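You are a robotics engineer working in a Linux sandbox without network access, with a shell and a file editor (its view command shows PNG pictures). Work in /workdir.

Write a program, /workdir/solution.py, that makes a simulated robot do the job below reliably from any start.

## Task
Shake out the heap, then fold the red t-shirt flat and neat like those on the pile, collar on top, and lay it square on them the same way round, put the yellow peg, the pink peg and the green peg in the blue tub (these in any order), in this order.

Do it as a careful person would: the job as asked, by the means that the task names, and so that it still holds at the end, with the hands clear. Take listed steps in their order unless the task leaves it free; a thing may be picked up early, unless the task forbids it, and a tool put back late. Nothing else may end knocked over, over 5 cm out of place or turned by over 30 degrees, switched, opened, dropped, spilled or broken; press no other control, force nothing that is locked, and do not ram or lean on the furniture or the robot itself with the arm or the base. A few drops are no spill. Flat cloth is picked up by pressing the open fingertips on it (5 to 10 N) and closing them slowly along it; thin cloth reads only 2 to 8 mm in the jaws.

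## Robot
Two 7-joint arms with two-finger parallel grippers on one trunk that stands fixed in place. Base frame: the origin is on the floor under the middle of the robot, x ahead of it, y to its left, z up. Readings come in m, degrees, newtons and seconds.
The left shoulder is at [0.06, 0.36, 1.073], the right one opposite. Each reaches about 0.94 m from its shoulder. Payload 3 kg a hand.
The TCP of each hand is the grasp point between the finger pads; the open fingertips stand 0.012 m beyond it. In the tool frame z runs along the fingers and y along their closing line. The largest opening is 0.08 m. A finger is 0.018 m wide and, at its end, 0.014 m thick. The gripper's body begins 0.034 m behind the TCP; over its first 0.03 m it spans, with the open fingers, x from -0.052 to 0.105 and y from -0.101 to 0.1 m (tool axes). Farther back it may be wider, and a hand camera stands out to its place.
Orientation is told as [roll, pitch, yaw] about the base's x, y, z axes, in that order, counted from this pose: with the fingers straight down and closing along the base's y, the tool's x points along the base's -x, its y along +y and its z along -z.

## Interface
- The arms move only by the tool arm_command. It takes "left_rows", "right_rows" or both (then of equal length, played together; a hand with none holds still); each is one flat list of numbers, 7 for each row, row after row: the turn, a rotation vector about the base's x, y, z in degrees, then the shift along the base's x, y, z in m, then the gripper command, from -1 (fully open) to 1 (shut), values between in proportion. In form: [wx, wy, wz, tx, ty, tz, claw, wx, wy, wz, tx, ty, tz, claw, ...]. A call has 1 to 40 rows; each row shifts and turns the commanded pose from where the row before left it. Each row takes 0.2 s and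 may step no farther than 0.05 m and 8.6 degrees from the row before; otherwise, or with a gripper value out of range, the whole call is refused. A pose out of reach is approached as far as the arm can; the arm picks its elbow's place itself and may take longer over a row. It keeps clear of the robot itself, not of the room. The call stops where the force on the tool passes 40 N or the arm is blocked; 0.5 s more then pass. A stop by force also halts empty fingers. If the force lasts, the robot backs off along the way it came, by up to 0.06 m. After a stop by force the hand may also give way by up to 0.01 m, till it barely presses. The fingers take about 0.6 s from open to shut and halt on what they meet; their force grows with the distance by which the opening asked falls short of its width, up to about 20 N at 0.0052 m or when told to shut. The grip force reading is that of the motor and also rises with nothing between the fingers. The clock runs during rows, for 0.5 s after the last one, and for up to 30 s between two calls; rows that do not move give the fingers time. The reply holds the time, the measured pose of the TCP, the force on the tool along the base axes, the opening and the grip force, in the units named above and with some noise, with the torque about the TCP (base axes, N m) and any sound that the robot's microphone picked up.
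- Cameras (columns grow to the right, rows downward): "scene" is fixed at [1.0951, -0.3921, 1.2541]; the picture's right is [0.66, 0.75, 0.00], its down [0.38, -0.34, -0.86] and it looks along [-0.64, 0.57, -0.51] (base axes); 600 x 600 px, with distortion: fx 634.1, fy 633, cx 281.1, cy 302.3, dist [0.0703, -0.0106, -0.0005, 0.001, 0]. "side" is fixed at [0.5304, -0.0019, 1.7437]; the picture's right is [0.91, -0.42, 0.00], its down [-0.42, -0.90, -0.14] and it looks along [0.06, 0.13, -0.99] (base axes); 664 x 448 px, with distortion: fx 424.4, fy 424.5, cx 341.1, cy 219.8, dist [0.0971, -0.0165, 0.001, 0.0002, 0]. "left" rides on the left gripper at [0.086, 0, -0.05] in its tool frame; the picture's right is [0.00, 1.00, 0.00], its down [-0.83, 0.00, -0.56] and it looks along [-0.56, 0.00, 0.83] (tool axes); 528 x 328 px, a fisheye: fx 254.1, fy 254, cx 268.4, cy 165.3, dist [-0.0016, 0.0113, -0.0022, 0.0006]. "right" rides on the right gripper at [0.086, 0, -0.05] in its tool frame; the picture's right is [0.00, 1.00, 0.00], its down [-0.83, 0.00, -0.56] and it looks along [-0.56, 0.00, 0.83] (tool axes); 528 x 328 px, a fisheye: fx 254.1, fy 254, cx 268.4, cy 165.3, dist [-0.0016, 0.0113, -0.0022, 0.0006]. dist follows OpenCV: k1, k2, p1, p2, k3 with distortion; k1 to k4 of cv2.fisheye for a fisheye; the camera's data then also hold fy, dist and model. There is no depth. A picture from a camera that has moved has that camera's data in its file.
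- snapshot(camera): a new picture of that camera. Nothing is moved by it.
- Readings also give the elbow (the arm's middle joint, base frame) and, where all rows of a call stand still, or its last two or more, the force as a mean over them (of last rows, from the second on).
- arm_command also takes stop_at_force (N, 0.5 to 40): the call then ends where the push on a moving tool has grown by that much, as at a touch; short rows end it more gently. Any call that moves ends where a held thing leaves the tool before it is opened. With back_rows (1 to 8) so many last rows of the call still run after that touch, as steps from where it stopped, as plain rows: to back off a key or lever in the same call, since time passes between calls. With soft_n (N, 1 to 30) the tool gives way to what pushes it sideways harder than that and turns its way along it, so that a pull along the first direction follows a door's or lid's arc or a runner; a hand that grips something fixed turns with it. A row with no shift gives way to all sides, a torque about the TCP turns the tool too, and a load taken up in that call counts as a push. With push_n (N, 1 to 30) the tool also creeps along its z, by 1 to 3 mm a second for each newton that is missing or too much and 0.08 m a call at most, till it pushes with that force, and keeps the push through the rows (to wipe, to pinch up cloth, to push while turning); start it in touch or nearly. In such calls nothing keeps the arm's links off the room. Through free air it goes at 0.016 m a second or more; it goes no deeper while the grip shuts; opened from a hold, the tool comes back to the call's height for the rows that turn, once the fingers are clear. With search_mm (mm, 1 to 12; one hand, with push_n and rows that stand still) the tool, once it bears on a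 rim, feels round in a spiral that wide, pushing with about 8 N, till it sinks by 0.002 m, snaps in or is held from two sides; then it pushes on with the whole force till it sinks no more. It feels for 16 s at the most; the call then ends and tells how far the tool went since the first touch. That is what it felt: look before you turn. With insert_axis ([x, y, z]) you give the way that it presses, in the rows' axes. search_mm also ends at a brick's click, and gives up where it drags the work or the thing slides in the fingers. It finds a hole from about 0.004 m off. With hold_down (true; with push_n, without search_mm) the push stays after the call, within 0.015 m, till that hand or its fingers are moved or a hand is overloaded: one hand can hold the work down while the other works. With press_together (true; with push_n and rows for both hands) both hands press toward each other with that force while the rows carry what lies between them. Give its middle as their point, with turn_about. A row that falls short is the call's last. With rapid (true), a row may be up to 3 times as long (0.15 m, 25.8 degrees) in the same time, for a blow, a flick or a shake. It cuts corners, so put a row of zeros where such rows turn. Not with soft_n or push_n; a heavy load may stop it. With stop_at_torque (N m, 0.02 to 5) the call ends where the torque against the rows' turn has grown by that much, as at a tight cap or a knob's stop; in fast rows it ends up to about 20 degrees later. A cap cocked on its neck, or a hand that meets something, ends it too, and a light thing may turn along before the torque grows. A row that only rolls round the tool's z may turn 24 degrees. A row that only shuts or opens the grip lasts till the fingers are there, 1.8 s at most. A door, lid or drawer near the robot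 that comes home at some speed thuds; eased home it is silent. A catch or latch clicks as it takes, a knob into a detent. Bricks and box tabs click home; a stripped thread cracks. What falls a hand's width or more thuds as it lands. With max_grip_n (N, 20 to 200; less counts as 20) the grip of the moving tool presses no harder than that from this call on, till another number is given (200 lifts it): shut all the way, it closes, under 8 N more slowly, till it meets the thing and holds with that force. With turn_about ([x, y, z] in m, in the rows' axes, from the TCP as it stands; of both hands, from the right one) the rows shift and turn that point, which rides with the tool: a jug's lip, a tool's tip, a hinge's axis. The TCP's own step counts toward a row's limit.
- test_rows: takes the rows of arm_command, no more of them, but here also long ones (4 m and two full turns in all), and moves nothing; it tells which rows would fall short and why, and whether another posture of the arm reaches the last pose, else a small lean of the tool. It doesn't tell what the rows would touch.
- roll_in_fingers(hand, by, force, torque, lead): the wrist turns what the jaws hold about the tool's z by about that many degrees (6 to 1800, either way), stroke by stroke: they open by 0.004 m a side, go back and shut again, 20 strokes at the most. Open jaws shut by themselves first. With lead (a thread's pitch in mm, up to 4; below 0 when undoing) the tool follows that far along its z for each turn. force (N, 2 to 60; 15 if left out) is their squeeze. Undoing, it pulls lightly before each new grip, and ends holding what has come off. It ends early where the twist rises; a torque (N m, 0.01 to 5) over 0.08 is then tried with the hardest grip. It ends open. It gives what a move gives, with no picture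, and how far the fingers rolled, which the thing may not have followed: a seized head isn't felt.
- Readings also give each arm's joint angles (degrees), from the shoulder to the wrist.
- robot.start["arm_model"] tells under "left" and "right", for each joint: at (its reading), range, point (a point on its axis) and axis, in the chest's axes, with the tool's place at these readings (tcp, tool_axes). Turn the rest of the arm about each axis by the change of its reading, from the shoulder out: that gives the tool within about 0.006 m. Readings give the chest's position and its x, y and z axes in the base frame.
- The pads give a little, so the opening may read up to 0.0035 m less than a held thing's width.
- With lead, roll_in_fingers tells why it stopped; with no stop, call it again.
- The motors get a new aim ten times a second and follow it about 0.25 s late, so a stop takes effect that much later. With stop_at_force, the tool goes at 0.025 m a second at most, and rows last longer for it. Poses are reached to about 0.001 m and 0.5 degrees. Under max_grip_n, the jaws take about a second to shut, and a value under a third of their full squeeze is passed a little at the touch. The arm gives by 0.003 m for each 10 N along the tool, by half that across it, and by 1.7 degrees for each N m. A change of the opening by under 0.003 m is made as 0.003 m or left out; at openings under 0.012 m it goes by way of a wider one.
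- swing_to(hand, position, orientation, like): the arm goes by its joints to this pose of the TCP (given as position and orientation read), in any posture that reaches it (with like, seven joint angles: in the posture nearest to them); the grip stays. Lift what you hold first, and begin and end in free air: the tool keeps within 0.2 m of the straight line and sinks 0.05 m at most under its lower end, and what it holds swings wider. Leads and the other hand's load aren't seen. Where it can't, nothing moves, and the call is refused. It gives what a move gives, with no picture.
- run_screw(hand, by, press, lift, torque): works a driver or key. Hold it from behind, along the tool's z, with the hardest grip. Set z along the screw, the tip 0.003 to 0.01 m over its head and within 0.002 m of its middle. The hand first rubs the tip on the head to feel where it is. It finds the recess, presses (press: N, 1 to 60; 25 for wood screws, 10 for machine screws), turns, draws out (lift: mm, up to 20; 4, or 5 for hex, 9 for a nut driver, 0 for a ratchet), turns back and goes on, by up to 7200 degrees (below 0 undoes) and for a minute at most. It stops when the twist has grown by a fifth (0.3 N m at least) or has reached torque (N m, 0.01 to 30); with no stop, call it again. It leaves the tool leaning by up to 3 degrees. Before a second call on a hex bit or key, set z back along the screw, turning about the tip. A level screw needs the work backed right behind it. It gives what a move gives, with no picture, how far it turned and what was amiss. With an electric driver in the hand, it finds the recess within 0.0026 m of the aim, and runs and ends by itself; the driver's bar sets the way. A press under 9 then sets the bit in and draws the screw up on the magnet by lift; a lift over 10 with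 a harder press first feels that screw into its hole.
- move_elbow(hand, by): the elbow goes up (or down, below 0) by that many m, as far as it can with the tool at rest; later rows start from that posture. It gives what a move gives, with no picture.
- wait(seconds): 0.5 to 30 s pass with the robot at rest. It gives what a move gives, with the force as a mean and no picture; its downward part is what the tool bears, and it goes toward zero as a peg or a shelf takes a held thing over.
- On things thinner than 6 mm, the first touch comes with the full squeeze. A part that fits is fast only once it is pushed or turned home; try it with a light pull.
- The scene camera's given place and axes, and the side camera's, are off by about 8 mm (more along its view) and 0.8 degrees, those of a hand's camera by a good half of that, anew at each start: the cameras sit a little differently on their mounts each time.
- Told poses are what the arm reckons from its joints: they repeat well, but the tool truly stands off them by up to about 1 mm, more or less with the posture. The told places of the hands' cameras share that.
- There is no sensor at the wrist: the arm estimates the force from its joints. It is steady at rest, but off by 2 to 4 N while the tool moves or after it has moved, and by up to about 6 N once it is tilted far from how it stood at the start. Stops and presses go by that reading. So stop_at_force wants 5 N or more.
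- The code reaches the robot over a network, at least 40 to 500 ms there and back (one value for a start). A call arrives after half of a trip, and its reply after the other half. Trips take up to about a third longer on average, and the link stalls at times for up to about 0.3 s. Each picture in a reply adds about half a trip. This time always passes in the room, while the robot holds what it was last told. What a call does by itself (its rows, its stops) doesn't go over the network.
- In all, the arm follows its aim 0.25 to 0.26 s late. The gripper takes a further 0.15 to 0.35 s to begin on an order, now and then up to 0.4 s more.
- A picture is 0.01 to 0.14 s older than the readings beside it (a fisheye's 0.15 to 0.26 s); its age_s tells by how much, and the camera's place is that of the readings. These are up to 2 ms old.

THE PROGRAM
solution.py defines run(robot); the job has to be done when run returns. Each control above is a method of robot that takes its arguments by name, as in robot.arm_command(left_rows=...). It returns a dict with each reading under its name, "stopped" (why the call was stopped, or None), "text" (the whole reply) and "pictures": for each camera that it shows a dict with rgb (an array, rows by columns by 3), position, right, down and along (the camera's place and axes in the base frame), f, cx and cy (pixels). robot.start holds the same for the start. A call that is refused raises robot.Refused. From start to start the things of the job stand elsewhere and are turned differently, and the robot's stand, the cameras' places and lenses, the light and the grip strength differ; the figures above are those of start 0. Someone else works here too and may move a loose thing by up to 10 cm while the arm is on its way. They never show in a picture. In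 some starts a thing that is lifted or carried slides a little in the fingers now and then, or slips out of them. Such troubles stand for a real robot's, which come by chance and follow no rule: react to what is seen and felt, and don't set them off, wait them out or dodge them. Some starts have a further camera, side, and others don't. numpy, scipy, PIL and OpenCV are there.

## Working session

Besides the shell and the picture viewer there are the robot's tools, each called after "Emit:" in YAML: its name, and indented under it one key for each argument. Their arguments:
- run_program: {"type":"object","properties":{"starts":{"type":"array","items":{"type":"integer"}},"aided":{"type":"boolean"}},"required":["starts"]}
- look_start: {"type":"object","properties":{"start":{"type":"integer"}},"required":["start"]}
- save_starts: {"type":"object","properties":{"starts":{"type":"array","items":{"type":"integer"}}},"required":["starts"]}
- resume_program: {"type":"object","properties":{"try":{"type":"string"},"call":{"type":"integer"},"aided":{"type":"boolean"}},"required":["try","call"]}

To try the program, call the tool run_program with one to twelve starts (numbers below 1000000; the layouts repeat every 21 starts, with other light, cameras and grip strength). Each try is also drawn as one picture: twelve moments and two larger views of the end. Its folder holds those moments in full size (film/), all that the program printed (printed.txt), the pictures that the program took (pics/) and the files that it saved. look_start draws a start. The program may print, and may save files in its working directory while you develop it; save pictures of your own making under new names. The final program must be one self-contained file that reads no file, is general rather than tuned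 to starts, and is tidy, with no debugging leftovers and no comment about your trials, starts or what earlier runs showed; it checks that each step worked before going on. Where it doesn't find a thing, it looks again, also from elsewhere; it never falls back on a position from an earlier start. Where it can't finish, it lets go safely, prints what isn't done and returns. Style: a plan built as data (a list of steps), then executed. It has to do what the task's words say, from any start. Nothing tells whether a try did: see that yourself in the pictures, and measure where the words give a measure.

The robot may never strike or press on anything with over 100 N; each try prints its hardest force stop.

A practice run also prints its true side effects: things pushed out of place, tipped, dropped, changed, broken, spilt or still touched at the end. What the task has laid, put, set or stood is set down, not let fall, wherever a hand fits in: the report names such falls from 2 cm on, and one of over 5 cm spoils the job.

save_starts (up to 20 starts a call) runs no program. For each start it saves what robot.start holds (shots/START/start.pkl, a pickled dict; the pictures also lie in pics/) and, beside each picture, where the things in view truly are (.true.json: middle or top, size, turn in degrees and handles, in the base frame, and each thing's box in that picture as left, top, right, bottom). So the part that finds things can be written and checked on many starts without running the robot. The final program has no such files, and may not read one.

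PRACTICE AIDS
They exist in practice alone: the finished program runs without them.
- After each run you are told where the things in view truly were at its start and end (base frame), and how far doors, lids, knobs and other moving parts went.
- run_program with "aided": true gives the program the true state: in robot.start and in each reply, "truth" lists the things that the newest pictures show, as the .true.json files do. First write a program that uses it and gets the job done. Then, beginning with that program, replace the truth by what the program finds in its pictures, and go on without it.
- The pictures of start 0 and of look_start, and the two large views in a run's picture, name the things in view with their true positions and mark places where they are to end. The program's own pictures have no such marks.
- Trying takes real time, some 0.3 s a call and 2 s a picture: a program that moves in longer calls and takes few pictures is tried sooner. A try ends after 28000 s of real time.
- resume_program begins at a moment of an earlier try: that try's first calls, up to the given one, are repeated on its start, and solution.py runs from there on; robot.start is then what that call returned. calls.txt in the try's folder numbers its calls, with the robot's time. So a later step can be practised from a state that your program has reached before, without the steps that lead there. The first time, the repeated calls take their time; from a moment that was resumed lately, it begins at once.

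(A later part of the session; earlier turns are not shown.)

```bash
cd /workdir && sed -n 1,270p src/f_cloth.py
```

```text
# -------------------------------------------------------------- holding cloth

LEAST_CLOTH = 0.0016             # the jaws read more than this while they hold cloth
CLAMP_SPAN = 0.095               # between the hands when both pinch the same fold


def holds_cloth(station, hand):
    return station.arms.gap[hand] == 0 and station.arms.opening(hand) > LEAST_CLOTH


def check_holds(station, hands):
    for hand in hands:
        if not holds_cloth(station, hand):
            raise Trouble(f"the {hand} hand has no cloth")


def pinch(station, poses, gap, push=7):
    """Press the open fingertips on the cloth and close them along it."""
    arms = station.arms
    arms.move({h: [shifted(p, dz=0.12), shifted(p, dz=0.03), shifted(p, dz=0.012)] for h, p in poses.items()},
              speed=(0.24, 0.2, 0.06), gaps=dict.fromkeys(poses, gap))
    arms.move(poses, speed=0.012, stop_at_force=6)
    if arms.jaws(dict.fromkeys(poses, 0.0), wait_rows=4, push_n=push):
        arms.jaws(dict.fromkeys(poses, 0.0))


def pinch_ends(station, grasps, gap, push=7):
    """Pinch at each hand's pose, and farther in after a miss; the heading beside it is that in which the cloth runs."""
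    missed = list(grasps)
    for deeper in (0.0, 0.008, 0.016):
        pinch(station, {h: shifted(grasps[h][0], *deeper * towards(grasps[h][1])) for h in missed}, gap, push + 150 * deeper)
        missed = [h for h in missed if not holds_cloth(station, h)]
        if not missed:
            break
        release(station, missed)
    check_holds(station, grasps)
    station.holds.update({h: p[3] + wrap(-inward - 90 * SIDE[h]) for h, (p, inward) in grasps.items()})


def cloth_grasps(station, hand, xy, axis, gap, slack):
    """Costs and poses, best first, that pinch across the axis with both fingertips on the bare table's cloth."""
    return [(cost, p) for cost, p in station.grasp_poses(hand, xy, station.top + TIP, axis, slack, 8)
            if station.free(xy + np.outer((-1, 1), towards(p[3] + 90)) * gap / 2).all()]


def end_grasp(station, hand, score, gap=0.06, inward=None):
    """The grasp at the shirt's end that scores highest of those that the hand can get at, or None."""
    usable = largest(station.shirt & station.free(MAP_XY))
    ends = outline(usable) if usable.any() else []
    while len(ends):
        end = ends[score(ends).argmax()]
        into = heading(middle(usable & (np.linalg.norm(MAP_XY - end, axis=2) < 0.05)) - end)
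        runs = into if inward is None else inward
        for _, p in cloth_grasps(station, hand, end + 0.022 * towards(into), runs, gap, 90):
            if station.leaves_room(hand, p):
                return p, runs
        ends = ends[np.linalg.norm(ends - end, axis=1) > 0.02]
    return None


def take(station, hand, score, gap=0.06, inward=None):
    grasp = end_grasp(station, hand, score, gap, inward)
    if grasp is None:
        raise Trouble(f"the {hand} hand can't get at the shirt")
    note('TAKE', hand, *grasp)  #dev
    pinch_ends(station, {hand: grasp}, gap)


def nearness(place):
    return lambda ends: -np.linalg.norm(ends - place, axis=1)


def release(station, hands):
    arms = station.arms
    arms.jaws({h: max(arms.gap[h], 0.04) for h in hands})
    arms.move({h: shifted(arms.pose(h), dz=0.1 * (arms.pose(h)[2] < station.top + 0.25)) for h in hands}, speed=0.15)


def holding(station, hand, xy, height, facing=0.0, margin=0.0):
    """The pose in which a hand holds its end of the cloth over this place, clear of what stands there."""
    arms = station.arms
    yaw = arms.yaw_within_range(hand, xy, station.holds[hand] + facing)
    height = max(height, sample(station.heights, xy + margin * towards(np.arange(0, 360, 45))).max() + 0.03)
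    for rise, tilt in itertools.product((0.0, 0.015, 0.03, 0.06), (0, 10, 20, 30)):
        p = arms.leaning(hand, xy, station.top + height + rise, yaw,
                         least=np.clip(50 * (height - 0.2), 0, 25), besides=-tilt * towards(yaw))
        if station.clears(p):
            break
    return p


def abreast(station, centre, width, height, facing=0.0, margin=0.0):
    """Both hands with the cloth between them, on a line at right angles to the heading facing."""
    return {h: holding(station, h, centre + towards(facing + 90 * SIDE[h]) * width / 2, height, facing, margin) for h in HANDS}


def astride(station, centre, facing, height, roll=0.0, most_lean=70.0):
    """Both hands close together on one fold, splayed so that the arms have room; None if they can't be."""
    arms, options = station.arms, {h: [] for h in HANDS}
    for hand, splay in itertools.product(HANDS, range(4, 27, 2)):
        outward = towards(facing + 90 * SIDE[hand])
        p = arms.leaning(hand, centre + outward * CLAMP_SPAN / 2, station.top + height, facing - 90 * SIDE[hand],
                         least=roll, besides=-outward * splay, out=facing)
        lean = p[4:] @ towards(facing)
        if lean < most_lean + 0.1 and arms.reaches(hand, p) and station.clears(p):
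            options[hand].append(((splay - 16) ** 2 / 20 + lean / 2, p))
    best, least = None, np.inf
    for (cost, left), (more, right) in sorted(itertools.product(*options.values()), key=lambda o: o[0][0] + o[1][0]):
        if cost + more < least:
            room = arms.room_between({"left": left, "right": right})
            if room > -0.003 and cost + more + 300 * max(0.008 - room, 0) < least:
                best, least = {"left": left, "right": right}, cost + more + 300 * max(0.008 - room, 0)
    return best


def carry(station, pairs, speed):
    """Move both hands, which hold the cloth, through these pairs of poses."""
    if None in pairs:
        raise Trouble("the hands can't go there together")
    station.arms.move({h: [pair[h] for pair in pairs] for h in HANDS}, speed=speed)
    check_holds(station, HANDS)


def hang(station, drop, slack):
    """Lift the cloth, which then hangs down by drop, draw it taut and shake it; returns the hands' distance."""
    arms, centre, height = station.arms, np.array([station.edge + 0.12, station.mid]), drop + 0.13
    width = max(np.linalg.norm(arms.pose("left")[:3] - arms.pose("right")[:3]) - 0.02, 0.26)
    carry(station, [{h: shifted(arms.pose(h), dz=0.08) for h in HANDS}, abreast(station, centre, width, height)], 0.2)
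    arms.move({h: shifted(arms.pose(h), dy=SIDE[h] * (0.62 - width) / 2) for h in HANDS}, speed=0.025, stop_at_force=5)
    width = arms.pose("left")[1] - arms.pose("right")[1] - slack
    carry(station, [abreast(station, centre, width, height)], 0.1)
    arms.shake(HANDS, strokes=2, depth=0.085)
    note('HANG', width, _spy[0].own())  #dev
    return width


def let_go(station):
    """Lay down whatever the hands hold, well on the table, and lift them clear."""
    arms, place = station.arms, np.array([station.edge + 0.17, station.mid])
    holders = [h for h in HANDS if holds_cloth(station, h)]
    for hand in set(HANDS) - set(holders):
        with contextlib.suppress(Trouble):
            release(station, [hand])
            arms.move({hand: station.aside(hand)})
    with contextlib.suppress(Trouble):
        if len(holders) == 1:
            arms.move({h: [shifted(arms.pose(h), dz=0.1), holding(station, h, place, 0.58), holding(station, h, place, 0.09)]
                       for h in holders}, speed=0.18)
        elif holders:
            way = np.append(place, station.top + 0.11) - (arms.pose("left") + arms.pose("right"))[:3] / 2
            arms.move({h: [shifted(arms.pose(h), *way[:2], max(way[2], 0.0)), shifted(arms.pose(h), *way)] for h in holders}, speed=0.15)
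    for hand in holders:
        with contextlib.suppress(Trouble):
            release(station, [hand])


def snagged(station, hand):
    """Whether cloth hangs on a fingertip of this hand, which is wide open."""
    view, p = station.view(hand), station.arms.pose(hand)
    tips = view.pixel(p[:3] + np.outer((-1, 1), tool_axes(p)[:, 1]) * (FULL_GAP / 2 + 0.002)).astype(int)
    return any(np.mean(view.chroma[v - 6:v + 7, u - 6:u + 7, 0] > 0.4) > 0.3 for u, v in tips)


def free_hands(station):
    """Let go; and where the shirt has caught on a finger, set it down on the table and shake the finger out of it."""
    arms, place = station.arms, np.array([station.edge + 0.17, station.mid])
    let_go(station)
    arms.move({h: station.aside(h) for h in HANDS}, gaps=dict.fromkeys(HANDS, FULL_GAP), rest=3)
    for hand in HANDS:
        for yaw in (-90, -30, -150):
            if not snagged(station, hand):
                break
            note('SNAG', hand)  #dev
            arms.move({hand: [arms.leaning(hand, place, station.top + height, yaw * SIDE[hand]) for height in (0.55, 0.2)]},
                      gaps={hand: 0.03})
            arms.shake([hand])
            arms.move({hand: station.aside(hand)}, gaps={hand: FULL_GAP}, rest=3)


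# ------------------------------------------------------ shaking out, spreading

SLANT, BACK_SLANT = 8, 20        # the hands' line is turned so far as they lay the shirt away from or towards the robot
DIAGONAL = 38                    # between the shirt's middle line and that from a cuff to the hem's other corner


def print_on(station, level=0.01):
    """The map of the print on the shirt's chest, as far as it shows."""
    return common_part(station.views, station.top + level, lambda view: view.colour("yellow")) & grown(station.shirt, 0.02)


def trail(station, hand):
    """Shake the shirt from one hand and draw it out over the table; the other hand takes its far end."""
    arms, other = station.arms, OTHER[hand]

    def over(x, y, height):
        return holding(station, hand, (station.edge + x, station.mid + SIDE[hand] * y), height)

    def farthest(ends):
        return -SIDE[hand] * ends[:, 1]

    for _ in range(3):
        arms.move({hand: [shifted(arms.pose(hand), dz=0.12), over(0.14, -0.1, 0.62)], other: [station.aside(other)] * 2})
        check_holds(station, [hand])
        arms.shake([hand])
        arms.move({hand: [over(0.14, -0.13, 0.52), over(0.12, 0.2, 0.18), over(0.11, 0.27, 0.16)]}, speed=0.2)
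        check_holds(station, [hand])
        station.look([other])
        if end_grasp(station, other, farthest):
            return take(station, other, farthest)
        put_down(station, hand)
        arms.move({other: station.aside(other)})
        station.look([hand])
        take(station, hand, farthest)
    raise Trouble("the shirt does not hang long enough for both hands")


def put_down(station, hand):
    low = holding(station, hand, (station.edge + 0.12, station.mid + SIDE[hand] * 0.17), 0.06)
    if station.leaves_room(hand, low):
        station.arms.move({hand: low})
    release(station, [hand])


def lay_across(station, free):
    """Lay the shirt down from the two ends held; the hand named lets go over the bare table, and looks."""
    width, side = hang(station, 0.33, slack=0.03), SIDE[free]
    y = station.mid + side * np.clip(np.ptp(station.lane) / 2 - 0.055 - (width - 0.06) / 2, -0.05, 0.0)
    way = ((0.02, 0.02, 0.32, 0.0), (0.08, 0.02, 0.24, 0.0), (0.28, 0.0, 0.12, 0.02), (0.31, 0.0, 0.08, 0.06))
    carry(station, [abreast(station, np.array([station.edge + x, y - side * aside]), width - less, height, side * SLANT, 0.02)
                    for x, aside, height, less in way], 0.16)
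    release(station, [free])
    station.look([free])


def open_hem(station):
    """The lie of the hem's right corner, if the shirt lies open from its cuffs; or None."""
    if area(station.shirt) < 0.08:
        return None
    lie = Lie.of(station.shirt, 180, 36)
    return lie.part("hem", -1, least=0.75) and lie.part("hem", 1, least=0.75)


def near_sleeve(station):
    """The nearer hand and the lie of the near sleeve, if the shirt lies open from a cuff and the hem; or None."""
    if area(station.shirt) < 0.06:
        return None
    lies = {h: Lie.of(station.shirt, SIDE[h] * DIAGONAL, 28) for h in HANDS}
    hand = max(HANDS, key=lambda h: lies[h].agreement())
    sleeve = lies[hand].part("sleeve", SIDE[hand], least=0.74)
    return sleeve and (hand, sleeve)


def outwardness(hand):
    return lambda ends: ends @ towards(63 * SIDE[hand])


def hem_corner(hem):
    return nearness(hem.place(LENGTH + 0.03, HALF_WIDTH + 0.03))


def gets_tip(station, hand, score):
    """Whether the hand can get at the very end that scores highest."""
    grasp = end_grasp(station, hand, score, 0.05)
    note('END', hand, grasp and score(outline(station.shirt)).max() - score(grasp[0][None, :2])[0])  #dev
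    return grasp and score(grasp[0][None, :2])[0] > score(outline(station.shirt)).max() - 0.045


def has_end(station, hand):
```

```bash
cd /workdir && sed -n 271,530p src/f_cloth.py
```

```text
    return holds_cloth(station, hand) or gets_tip(station, hand, outwardness(hand))


def keep_end(station, hand):
    """See to it that this hand alone holds the shirt, by the end on its side."""
    if not holds_cloth(station, hand):
        take(station, hand, outwardness(hand), 0.05)
        station.arms.move({hand: holding(station, hand, station.arms.pose(hand)[:2], 0.06)}, speed=0.12)
    if holds_cloth(station, OTHER[hand]):
        release(station, [OTHER[hand]])


def shake_out(station):
    """Hang the shirt from one far end after another, till it hangs open from its cuffs."""
    clear_lane(station)
    centre, free = middle(station.shirt), "left"
    station.arms.move({"left": station.aside("left")})
    take(station, "right", lambda ends: -nearness(centre)(ends) - 2 * np.maximum(ends[:, 0] - station.edge - 0.26, 0))
    trail(station, "right")
    put_down(station, "right")
    trail(station, "left")
    for _ in range(8):
        lay_across(station, free)
        hem = open_hem(station)
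        if hem and has_end(station, "left") and (free == "right" or gets_tip(station, "right", hem_corner(hem))):
            return
        hand, sleeve = not hem and near_sleeve(station) or (None, None)
        if sleeve and has_end(station, OTHER[hand]):
            keep_end(station, OTHER[hand])
            take(station, hand, nearness(sleeve.place(CUFF[0], (CUFF[1] + 0.02) * SIDE[hand])), 0.05, sleeve.down - 90 * SIDE[hand])
        else:
            release(station, [OTHER[free]])
            station.arms.move({"right": station.aside("right")})
            take(station, "left", lambda ends: -ends[:, 0])
            trail(station, "left")
        free = "right" if sleeve else "left"
    raise Trouble("the shirt does not hang open")


def bare_shoulder(station):
    """Change from the right cuff to the hem, and lay the shirt towards the robot: its free shoulder then lies on top."""
    hem = open_hem(station)
    keep_end(station, "left")
    take(station, "right", hem_corner(hem), 0.04, hem.down + 180 + DIAGONAL)
    width = hang(station, 0.33, slack=0.03)
    end = np.array([station.edge + 0.025, station.lane[1] - 0.02 - 0.47 * width])
    carry(station, [abreast(station, end + d * towards(BACK_SLANT), width - less, height, BACK_SLANT) for d, height, less in
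                    ((0.29, 0.4, 0.0), (0.29, 0.32, 0.0), (0.22, 0.23, 0.0), (0.04, 0.09, 0.01), (0.0, 0.04, 0.02))], 0.16)
    release(station, ["left"])
    station.look(["left"])


def far_shoulder(station):
    """The lie of the far shoulder, if it lies smooth and the right hand has the hem; or None."""
    if area(station.shirt) < 0.05 or not holds_cloth(station, "right"):
        return None
    lie = Lie.of(station.shirt, BACK_SLANT - 90 - DIAGONAL, 24)
    return lie.part("sleeve", 1) and lie.part("shoulder", 1)


def lay_by_side(station, shoulder, side):
    """With a corner of the hem in the right hand, take the shoulder of that side too, and lay the shirt away from the robot."""
    poses = [p for _, p in cloth_grasps(station, "left", shoulder.place(0.058, 0.136 * side), shoulder.down, 0.04, 90)
             if station.leaves_room("left", p)]
    if not poses:
        raise Trouble("the left hand can't get at the shoulder")
    note('TAKE shoulder', poses[0])  #dev
    pinch_ends(station, {"left": (poses[0], shoulder.down)}, 0.04)
    width, room = hang(station, 0.39, slack=0.012), signed_distance(station.heights > 0)
    if width < 0.29:
        raise Trouble("the shirt hangs twisted")

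    def roominess(y):
        lie = Lie(None, (station.edge + 0.225, y), -90)
        collar, hem = sample(room, lie.place((0.035, LENGTH - 0.018), (-STRIP_WIDTH / 2,) * 2))
        return min(collar, hem - 0.015, sample(room, lie.place(*PATTERN.T)).min() + 0.04, 0.055) + 0.05 * y

    y = max(station.mid + np.arange(0.15, 0.3, 0.005), key=roominess) - (LENGTH - 0.016) + width / 2
    note('LAY', y, width, station.lane)  #dev
    carry(station, [abreast(station, np.array([station.edge + x, y]), width, height)
                    for x, height in ((-0.04, 0.46), (-0.04, 0.39), (0.13, 0.25), (0.295, 0.085), (0.345, 0.03))], 0.16)
    release(station, HANDS)
    station.look()


def spread(station):
    lay_by_side(station, far_shoulder(station), 1)


def near_side(station):
    """The lies of the near shoulder and of the hem (or None), if that sleeve is smooth and the collar to the left; or None."""
    if area(station.shirt) < 0.06:
        return None
    lie = Lie.of(station.shirt, -90, 28)
    sleeve = lie.part("sleeve", -1)
    return (lie.part("shoulder", -1) or sleeve, lie.part("hem", -1)) if sleeve and abs(sleeve.down + 90) < 35 else None


def face_up(station):
    """Turn the shirt over by its near side, till it lies smooth with its chest up."""
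    for _ in range(3):
        lies = near_side(station)
        if lies is None or fold_line(station):
            return
        shoulder, hem = lies
        take(station, "right", nearness((hem or shoulder).place(LENGTH + 0.1, -HALF_WIDTH - 0.1)), 0.04, shoulder.down + 180)
        lay_by_side(station, shoulder, -1)


# ------------------------------------------------------------------- folding

PRINT_DOWN = 0.15                # the print's middle, under the collar
STRIP_WIDTH, STRIP_SKEW = 0.174, 25.0
STRIP_TAPER = 0.014              # it is made narrower at the collar, where it widens again as it hangs
STRIP_SIZE = np.array([0.435, STRIP_WIDTH + 0.004])
TOP_HALF = 0.234                 # from the collar to the fold across the chest
# The hands' way as they lay a packet down: how far beyond its middle, and how high.
PACKET_WAY = ((0.125, 0.27), (0.125, 0.23), (0.015, 0.131), (-0.02, 0.091), (-0.05, 0.06), (-0.065, 0.045), (-0.08, 0.03))


def fold_line(station):
    """The hands' grasps at the ends of the near fold line, if the shirt lies smooth with its chest up; or None."""
    chest, grasps = print_on(station), {}
    shoulder, hem = area(chest) > 0.001 and near_side(station) or (None, None)
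    if hem is None:
        return None
    ends = shoulder.place(0.015, (STRIP_TAPER - STRIP_WIDTH) / 2), hem.place(LENGTH, -STRIP_WIDTH / 2)
    line = ends[1] - ends[0]
    print_at = (middle(chest) - ends[0]) @ turn(heading(line))[:2, :2]
    note('FLAT', area(chest), np.linalg.norm(line), heading(line), print_at)  #dev
    if not 0.385 < np.linalg.norm(line) < 0.43 or (np.abs(print_at - (0.128, 0.073)) > (0.02, 0.028)).any():
        return None
    for hand, end, inward in zip(HANDS, ends, heading(line) + np.array([0, 180])):
        options = [(cost + 80 * depth, p) for depth in (0.018, 0.028, 0.04)
                   for cost, p in cloth_grasps(station, hand, end + depth * towards(inward), inward, 0.045, 15)]
        if not options:
            return None
        grasps[hand] = min(options, key=lambda option: option[0])[1], inward
    return grasps


def strip_place(station):
    """The middle of a skewed strip that lies clear of things, and that both hands can pinch across."""
    room = signed_distance(station.heights > 0)
    places = [np.array([station.edge + x, station.mid + y, 90 - STRIP_SKEW]) for x in (0.17, 0.185) for y in np.arange(-0.05, 0.051, 0.01)]
    for at in sorted(places, key=lambda at: 0.05 * np.hypot(at[0] - station.edge, at[1] - station.mid)
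                     - min(sample(room, rim_points(at, STRIP_SIZE)).min(), 0.012)):
        if astride(station, at[:2] + (0.008, 0.0), at[2], TIP + 0.006, most_lean=0):
            return at[:2]
    raise Trouble("there is no place for the folded shirt")


def fold_sides(station):
    """Lift the shirt along one fold line, so that this side falls under, and lay it down over the other."""
    grasps, centre, facing = fold_line(station), strip_place(station), -STRIP_SKEW
    note('FOLD', grasps, centre)  #dev
    pinch_ends(station, grasps, 0.045, push=9)
    width = hang(station, 0.34, slack=0.012)
    onward = -towards(facing)
    crease, rest = centre - onward * (STRIP_WIDTH / 2 + 0.002), STRIP_WIDTH - 0.007
    way = ((0.18, 0.42), (0.16, 0.34), (0.0, rest + 0.015), (-0.03, rest + 0.01), (0.01, rest - 0.005),
           (rest / 2 - 0.01, rest / 2 + 0.02), (rest - 0.03, 0.045), (rest - 0.01, 0.03))
    pairs = [abreast(station, crease + onward * d, width, height, facing) for d, height in way]
    for pair, (d, height) in zip(pairs, way):
        pair["left"][:3] -= STRIP_TAPER * np.append(onward * (np.clip(d / rest, 0, 1) - 0.5), min(height / rest, 1))
    carry(station, pairs, [0.2] + [0.12] * 7)
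    release(station, HANDS)
    station.look()


def folded_shape(station, level, about, print_at):
    """Middle, heading (near about) and size of the shirt, if it fills a rectangle with the print so far from its middle."""
    shirt, chest = shirt_map(station.views, station.top + level), print_on(station, level)
    if area(chest) < 0.0015 or area(shirt) < 0.02:
        return None
    centre, angle, size = rectangle(shirt, about)
    off = (middle(chest) - centre) @ turn(angle)[:2, :2] - (print_at, 0.0)
    note('SHAPE', centre, angle, size, 'fill', round(area(shirt) / size.prod(), 3), 'print', off, round(area(chest), 4))  #dev
    return (centre, angle, size) if area(shirt) / size.prod() > 0.82 and (np.abs(off) < (0.035, 0.021)).all() else None


def strip_shape(station):
    shape = folded_shape(station, 0.01, 90 - STRIP_SKEW, STRIP_SIZE[0] / 2 - PRINT_DOWN)
    return shape if shape and (np.abs(shape[2] - STRIP_SIZE) < (0.035, 0.022)).all() else None


def sticking_out(station, level, centre, angle, size):
    """How far anything stands out from the packet's sides or its fold."""
    shirt, out, along = shirt_map(station.views, station.top + level), np.arange(0.04, 0.15, 0.001), np.linspace(-0.45, 0.45, 31)
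    edges = [0.001 * sample(shirt, centre + out[:, None, None] * towards(angle + side)
                            + length * along[:, None] * towards(angle + side + 90)).sum(axis=0)
             for side, length in ((90, size[0]), (180, size[1]), (270, size[0]))]
    note('OUT', np.max(edges, axis=1) - np.median(edges, axis=1))  #dev
    return (np.max(edges, axis=1) - np.median(edges, axis=1)).max()


def packet_shape(station, level, about, leeway=0.0):
    """Middle, heading and size of the shirt, if it lies folded as neatly as the task asks, give or take the leeway."""
    shape = folded_shape(station, level + 0.018, about, -0.02)
    neat = (shape and (np.abs(shape[2] - PILE_SIZE) < 0.025 + leeway / 2).all()
            and sticking_out(station, level + 0.018, *shape) < 0.015 + leeway)
    return shape if neat else None


def packet_way(station, centre, facing, level=0.0):
    """The pairs of poses that lay a packet down with its middle here and its collar to the heading facing."""
    return [astride(station, centre + d * towards(facing), facing, level + height) for d, height in PACKET_WAY]


def fold_grasp(station, fold, facing, level, roll):
    return astride(station, fold, facing, level + TIP + 0.006, roll, most_lean=roll + 2.5)


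def lift_packet(station, fold, facing, level, gap, roll, goal):
    """Pinch the shirt with both hands across this place, lift it so that it hangs doubled, and bring it to a goal."""
    arms = station.arms
    poses = next(filter(None, (fold_grasp(station, fold + aside * towards(facing + 90), facing, level, roll)
                               for aside in (0.0, 0.007, -0.007, 0.014, -0.014))), None)
    if poses is None:
        raise Trouble("both hands can't get at the fold")
    note('ASTRIDE', poses, arms.room_between(poses))  #dev
    arms.move({h: shifted(p, *(0.03 * towards(facing + 90 * SIDE[h]) - (0.04, 0.0)), 0.2) for h, p in poses.items()},
              gaps=dict.fromkeys(HANDS, gap))
    pinch(station, poses, gap, push=11)
    check_holds(station, HANDS)
    clear = np.array([max(fold[0], station.edge + 0.16), fold[1]])
    turning = [astride(station, clear + (goal[0] - clear) * k ** 2, facing + (goal[1] - facing) * min(1.5 * k, 1), goal[2])
               for k in (0.0, 0.22, 0.44, 0.67)]
    carry(station, [{h: shifted(p, dz=0.1) for h, p in poses.items()}, *turning], 0.12)
    shot(station, 'hang')  #dev


def lay_packet(station, way):
    carry(station, way, [0.12] + [0.1] * (len(way) - 1))
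    release(station, HANDS)


def fold_in_half(station):
    """Lift the strip across its middle, and lay it down at the near right with the collar half on top."""
    centre, collar, size = strip_shape(station)
    first = max(min(station.lane[1] - 0.125, 0.11) - 0.235, station.lane[0] + 0.115)
    for y in np.arange(first, station.mid + 0.01, 0.01):
        place = np.array([station.edge + 0.138, y])
        way = packet_way(station, place, 0.0)
        if None not in way and fold_grasp(station, place - (0.088, 0.018), 0.0, 0.0, 4.0):
            break
    else:
        raise Trouble("there is no room to lay it down")
    note('PACKET PLACE', place)  #dev
    lift_packet(station, centre + towards(collar) * (size[0] / 2 - TOP_HALF), collar, 0.0, 0.07, 0.0, (place + (0.1, 0.0), 0.0, 0.295))
    lay_packet(station, way)
    station.look()
```

```bash
cd /workdir && cat src/g_pile.py
```

```text
# ---------------------------------------------------------------------- pile
# The pile stands beyond the right hand's reach, and a folded shirt keeps its shape only in two
# hands. So the pile is drawn nearer to take the shirt, and then pushed back to its place.
# A place of the pile is [x, y, heading of its collars].

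PUSH_LEAN = 22                   # keeps the hand off the shirt, and the fingertips low on the bottom one
PUSH_STEP = 0.02
# The direction of a push is counted from that heading; offset is to the left of the pile's middle, and lean outward.
Push = collections.namedtuple("Push", "hand side offset gap lean", defaults=[FULL_GAP, 0.0])
PUSHES = [Push("left", 0, 0.0), Push("left", 0, -0.03), Push("right", 0, 0.0),
          Push("left", -90, -0.085, 0.0, 6.0), Push("left", -90, -0.085, 0.0, 16.0),
          *(Push(hand, 90, offset) for hand in HANDS for offset in (0.0, 0.02, 0.038))]
NEW_PUSH = 0.012                 # the cost of setting a hand to the pile; all costs are like metres off home
GYRATION = (PILE_SIZE ** 2).sum() / 12
FARTHEST = 0.9                   # from its shoulder, a hand still lays a packet down


def pile_map(at):
    return polygon(rim_points(at, PILE_SIZE))


def bare_pile_in(station, views):
    """The place of the pile with nothing on it, or None."""
    mask = largest(opened(footprint(views, station.top + 0.028, station.top + 0.04, lambda view: view.colour("green")), 0.02))
    if not 0.7 < area(mask) / PILE_SIZE.prod() < 1.2:
        return None
    centre, angle, _ = rectangle(mask, 0.0 if station.pile is None else station.pile[2])
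    return np.append(centre + 0.005 * towards(angle), angle)


def top_shirt_in(station, views):
    """The place of the red shirt on the pile, or None."""
    mask = shirt_map(views, station.top + PILE_HEIGHT + 0.018)
    if not 0.7 < area(mask) / PILE_SIZE.prod() < 1.4:
        return None
    centre, angle, _ = rectangle(mask, station.pile[2])
    return np.append(centre, angle)


def find_pile(station, near):
    """Look for the tub with the pegs beside it, and for the pile; chart them."""
    stacked = station.under_shirt is not None
    station.arms.move({"right": station.aside("right")}, gaps=dict.fromkeys(HANDS, FULL_GAP))
    look_for(station, "left", lambda views: tub_in(station, views), "tub",
             (station.edge + 0.16, station.lane[1] + 0.07), yaw=0.0, height=0.42)
    station.unchart("low things")
    station.chart("pegs", pegs_in(station, station.views, PEGS), PEG_HEIGHT)
    finder = top_shirt_in if stacked else bare_pile_in
    station.pile = look_for(station, "left", lambda views: finder(station, views), "pile", near, yaw=0.0, height=0.38)
    if stacked:
        station.pile += station.under_shirt
    note('PILE', station.pile, truth('folded green t-shirt', station), truth('folded blue t-shirt', station))  #dev
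    station.chart("pile", pile_map(station.pile), STACK_HEIGHT if stacked else PILE_HEIGHT)


def room_for_pile(station, *left_out):
    """A map of the distance from all else on the table."""
    return signed_distance(np.any([mask for name, (mask, _) in station.things.items() if name not in ("pile", *left_out)], axis=0))


def crowding(room, at):
    """A cost for the pile's being too near other things at these places."""
    near = np.maximum(0.012 - sample(room, rim_points(at, PILE_SIZE)).min(axis=-1), 0.0)
    return near + 50 * near ** 2


def from_home(station, at):
    """A cost for the pile's being left at these places."""
    away, turned = np.linalg.norm(at[..., :2] - station.home[:2], axis=-1), np.abs(at[..., 2] - station.home[2])
    return away + 5 * np.maximum(away - 0.025, 0) + 0.0005 * turned + 0.008 * np.maximum(turned - 17, 0)


def push_poses(station, push, at):
    """The poses with both fingertips against the pile at these places."""
    onward, across = towards(at[..., 2] + push.side), towards(at[..., 2] + push.side + 90)
    cos, sin = towards(PUSH_LEAN)
    xy = at[..., :2] + across * push.offset - onward * (PILE_SIZE[abs(push.side) // 90] / 2 + 0.006 + TIP * sin)
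    yaw = at[..., 2] + push.side - 180 * (push.hand == "left" and push.side == 90)
    z = station.top + 0.003 + TIP * cos + 0.009 * sin + 0.014 * np.radians(push.lean)
    return pose(xy, z, yaw, onward * PUSH_LEAN + towards(at[..., 2]) * push.lean)


def pushed(push, at):
    """The places that one step of a push can lead to, with its force anywhere between the fingertips."""
    turns = np.degrees(-(push.offset + np.linspace(-0.35, 0.35, 5) * push.gap) * PUSH_STEP / GYRATION)
    shifts = PUSH_STEP * towards(at[..., 2:] + push.side + turns / 2)
    return at[..., None, :] + np.insert(shifts, 2, turns, axis=-1)


class WaysHome:
    """For a grid of places of the pile, what it costs to push it home from there."""

    SPACING = np.array([0.01, 0.0125, 4.0])

    def __init__(self, station):
        heights = station.heights_without("pile", "packet")
        self.station, self.heights = station, (heights, cv2.erode(heights, disc(0.008)))
        self.corner = np.array([station.edge + 0.15, min(station.mid, 0.0) - 0.06, -40.0])
        ticks = map(np.arange, self.corner, station.home + (0.05, 0.06, 20.0), self.SPACING)
        self.places = np.stack(np.meshgrid(*ticks, indexing="ij"), axis=-1)
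        crowd = crowding(room_for_pile(station, "packet"), self.places)
        strains = {push: self.strain(push, self.places) + 0.5 * crowd for push in PUSHES}
        self.cost = from_home(station, self.places) + crowd
        self.with_hand = {push: self.cost + strains[push] for push in PUSHES}
        nexts = {push: pushed(push, self.places) for push in PUSHES}
        for _ in range(int(0.5 / PUSH_STEP)):
            for push in PUSHES:
                onward = self.onward(push, self.places, nexts[push]).min(axis=-1)
                self.with_hand[push] = strains[push] + np.minimum(self.cost, onward)
                self.cost = np.minimum(self.cost, self.with_hand[push] + NEW_PUSH)

    def value(self, table, at):
        return ndimage.map_coordinates(table, np.moveaxis((at - self.corner) / self.SPACING, -1, 0), order=1, cval=1.0)

    def strain(self, push, at):
        """A cost for the hand's being hardly within reach, or too near other things."""
        poses = push_poses(self.station, push, at)
        short = np.maximum(0.004 - self.station.arms.limb(push.hand, poses)[2], 0.0)
        near, nearer = (~self.station.clears(poses, heights) for heights in self.heights)
        return np.minimum(200 * short ** 2, 0.3) + 0.01 * near + 0.2 * nearer

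    def onward(self, push, at, nexts):
        return self.value(self.with_hand[push], nexts) + 0.0005 + 0.0002 * np.abs(nexts[..., 2] - at[..., 2:])

    def first_push(self, at):
        """The push to begin with and the places that it leads through, or None if none is worth its cost."""
        costs = {push: self.strain(push, at[None])[0] + self.onward(push, at, pushed(push, at)).min() for push in PUSHES}
        push, way = min(costs, key=costs.get), [at]
        if costs[push] + NEW_PUSH > from_home(self.station, at):
            return None
        while len(way) < 30:
            nexts = pushed(push, way[-1])
            onward = self.onward(push, way[-1], nexts)
            if len(way) > 1 and onward.min() > self.value(self.cost, way[-1][None])[0]:
                break
            way.append(nexts[onward.argmin()])
        return push, np.array(way)


def stacking_place(station):
    """A place of the pile that both hands reach, and from near which it can be pushed home."""
    ways = WaysHome(station)
    at = ways.places
    far = at[..., :2] + PACKET_WAY[0][0] * towards(at[..., 2])
    farthest = np.max([np.linalg.norm(far + CLAMP_SPAN / 2 * towards(at[..., 2] + 90 * SIDE[h]) - station.arms.shoulder(h)[:2], axis=-1)
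                       for h in HANDS], axis=0)
    costs = (ndimage.uniform_filter(ways.cost, 3) + 2 * crowding(room_for_pile(station), at) + 10 * np.maximum(farthest - FARTHEST, 0)
             + 0.0003 * np.abs(at[..., 2]) + (np.abs(at[..., 2]) > 22))
    note('SERIES', at.reshape(-1, 3)[costs.argmin()], [costs.min()], ways.cost.flat[costs.argmin()])  #dev
    return at.reshape(-1, 3)[costs.argmin()]


def drag_pile(station, goal):
    """Press both fingertips on the bare pile, and draw it round what is in the way."""
    arms, room, start = station.arms, room_for_pile(station), station.pile
    share = np.linspace(0, 1, 13)[:, None]
    bulges = np.array(list(itertools.product(np.arange(-0.08, 0.081, 0.01), np.arange(-0.08, 0.081, 0.02), (-12, -6, 0, 6, 12))))
    ways = start + (goal - start) * share + 4 * share * (1 - share) * bulges[:, None]
    way = ways[np.argmin(crowding(room, ways).sum(axis=1) + np.abs(bulges) @ (0.08, 0.08, 0.0003))]
    note('DRAG', way[[0, 6, -1]], crowding(room, way).max())  #dev
    for lean in range(12, 25, 4):
        poses = pose(way[:, :2] - 0.045 * towards(way[:, 2]), station.top + PILE_HEIGHT + TIP, way[:, 2], lean * towards(way[:, 2]))
        if arms.reaches("left", poses, 0.005).all():
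            break
    arms.move({"left": [shifted(poses[0], dz=0.08), shifted(poses[0], dz=0.012)]}, speed=(0.2, 0.08), gaps={"left": FULL_GAP})
    with contextlib.suppress(Trouble):
        arms.bear_down("left", 17)
        arms.move({"left": shifted(poses[1:], dz=arms.pose("left")[2] - poses[0, 2])}, speed=0.04, rest=1)
    end = arms.pose("left")
    station.pile = way[np.linalg.norm(poses[:, :2] - end[:2], axis=1).argmin()]
    arms.move({"left": shifted(end, dz=0.08)})


def fetch_pile(station):
    """Draw the pile past the tub, till both hands can lay the packet on it."""
    station.chart("packet", opened(station.shirt, 0.01), 0.035)
    find_pile(station, (station.edge + 0.35, station.lane[1] + 0.12) if station.pile is None else station.pile[:2])
    if station.home is None:
        station.home = station.pile
    goal = stacking_place(station)
    for _ in range(7):
        off = station.pile - goal
        if np.hypot(*off[:2]) < 0.02 and abs(off[2]) < 5 and None not in packet_way(station, station.pile[:2], station.pile[2], PILE_HEIGHT):
            station.unchart("packet")
            return station.look()
        drag_pile(station, goal - np.append(0.008 * unit(off[:2]) + 0.005 * towards(goal[2]), 0.0))
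        find_pile(station, station.pile[:2])
    raise Trouble("the pile can't be brought within reach")


def is_packet(station):
    """The packet's middle, heading, size and the level that it lies on, if it can come out neat on the pile; or None."""
    on_pile = station.pile is not None and station.shirt.any() and np.linalg.norm(middle(station.shirt) - station.pile[:2]) < 0.07
    shape = packet_shape(station, PILE_HEIGHT * on_pile, station.pile[2] if on_pile else 0.0, leeway=0.008)
    return shape and (*shape, PILE_HEIGHT * on_pile)


def packet_on_table(station):
    packet = is_packet(station)
    return packet and packet[-1] == 0


def stack(station):
    """Lift the packet by its fold and lay it on the pile."""
    centre, collar, size, level = is_packet(station)
    at = station.pile
    way = packet_way(station, at[:2] + 0.006 * towards(at[2]), at[2], PILE_HEIGHT)
    lift_packet(station, centre - towards(collar) * (size[0] / 2 - 0.018), collar, level, 0.05, 4.0,
                (at[:2] + 0.06 * towards(at[2]), at[2], PILE_HEIGHT + 0.285))
    lay_packet(station, way)
    station.arms.move({"right": station.aside("right")}, gaps={"right": FULL_GAP})
    station.shirt = shirt_map(station.look_over("left", at[:2], 0.0, 0.4), station.top + PILE_HEIGHT + 0.018)
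    shot(station, 'stacked')  #dev
    note('STACKED', at, _spy[0].truth.get('small red t-shirt'), truth('folded green t-shirt', station))  #dev
    shape = packet_shape(station, PILE_HEIGHT, at[2])
    if shape is None:
        raise Trouble("the shirt has lost its shape")
    own = (outline(opened(station.shirt, 0.01)) - at[:2]) @ turn(at[2])[:2, :2]
    edges = np.array([own.max(axis=0), -own.min(axis=0)]) - PILE_SIZE / 2
    note('EDGES', edges.ravel())  #dev
    if np.abs(edges).max() > 0.023 or abs(shape[1] - at[2]) > 12:
        raise Trouble("the shirt does not lie square on the pile")
    station.under_shirt = at - top_shirt_in(station, station.views)
    station.chart("pile", pile_map(at), STACK_HEIGHT)


def push_pile(station, push, way):
    """Set a hand against the pile, and push it through these places."""
    arms, hand, poses = station.arms, push.hand, push_poses(station, push, way)
    note('SLIDE', hand, push.side, poses[0], poses[-1], 'goal', way[-1])  #dev
    before, after = (shifted(poses[k], *np.minimum(-0.02 * towards(way[k, 2] + push.side), (0, 1))) for k in (0, -1))
    if not (station.leaves_room(hand, before) and station.leaves_room(hand, after)):
        arms.move({OTHER[hand]: station.aside(OTHER[hand])})
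    arms.move({hand: [shifted(before, dx=-0.03, dz=0.16), shifted(before, dz=0.08), shifted(before, dz=0.012), before]},
              speed=(0.22, 0.2, 0.1, 0.03), gaps={hand: push.gap})
    arms.move({hand: [*poses, after, shifted(after, dx=-0.02, dz=0.14)]}, speed=[0.055] * (len(way) + 1) + [0.15])
    station.pile = way[-1]


def return_pile(station):
    """Push the pile round the tub to where it stood."""
    for _ in range(7):
        find_pile(station, station.pile[:2])
        push = from_home(station, station.pile) > 2 * NEW_PUSH and WaysHome(station).first_push(station.pile)
        if not push:
            break
        push_pile(station, *push)
    if np.linalg.norm(station.pile[:2] - station.home[:2]) > 0.046 or abs(station.pile[2] - station.home[2]) > 27:
        raise Trouble("the pile is not back in its place")


def clear_lane(station):
    """Get the shirt off the pile and the pile home, if it has been fetched, and chart the lane."""
    arms = station.arms
    if station.pile is not None and np.linalg.norm(station.pile[:2] - station.home[:2]) > 0.04:
        near_pile = station.shirt & grown(pile_map(station.pile), 0.02)
        if area(near_pile) > 0.0005:
            places = MAP_XY[opened(station.shirt, 0.015)]
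            xy = places[np.linalg.norm(places - middle(station.shirt) + (0.03, 0.02), axis=1).argmin()]
            arms.move({"left": station.aside("left")})
            pinch_ends(station, {"right": (arms.leaning("right", xy, station.top + sample(station.heights, [xy])[0] + 0.025, 90.0), 90.0)}, 0.07)
            place = np.array([station.edge + 0.12, station.lane[0] + 0.13])
            arms.move({"right": [holding(station, "right", *way) for way in ((xy, 0.45), (place, 0.45), (place, 0.06))]}, speed=0.15)
            release(station, ["right"])
        return_pile(station)
    station.find_lane()
```

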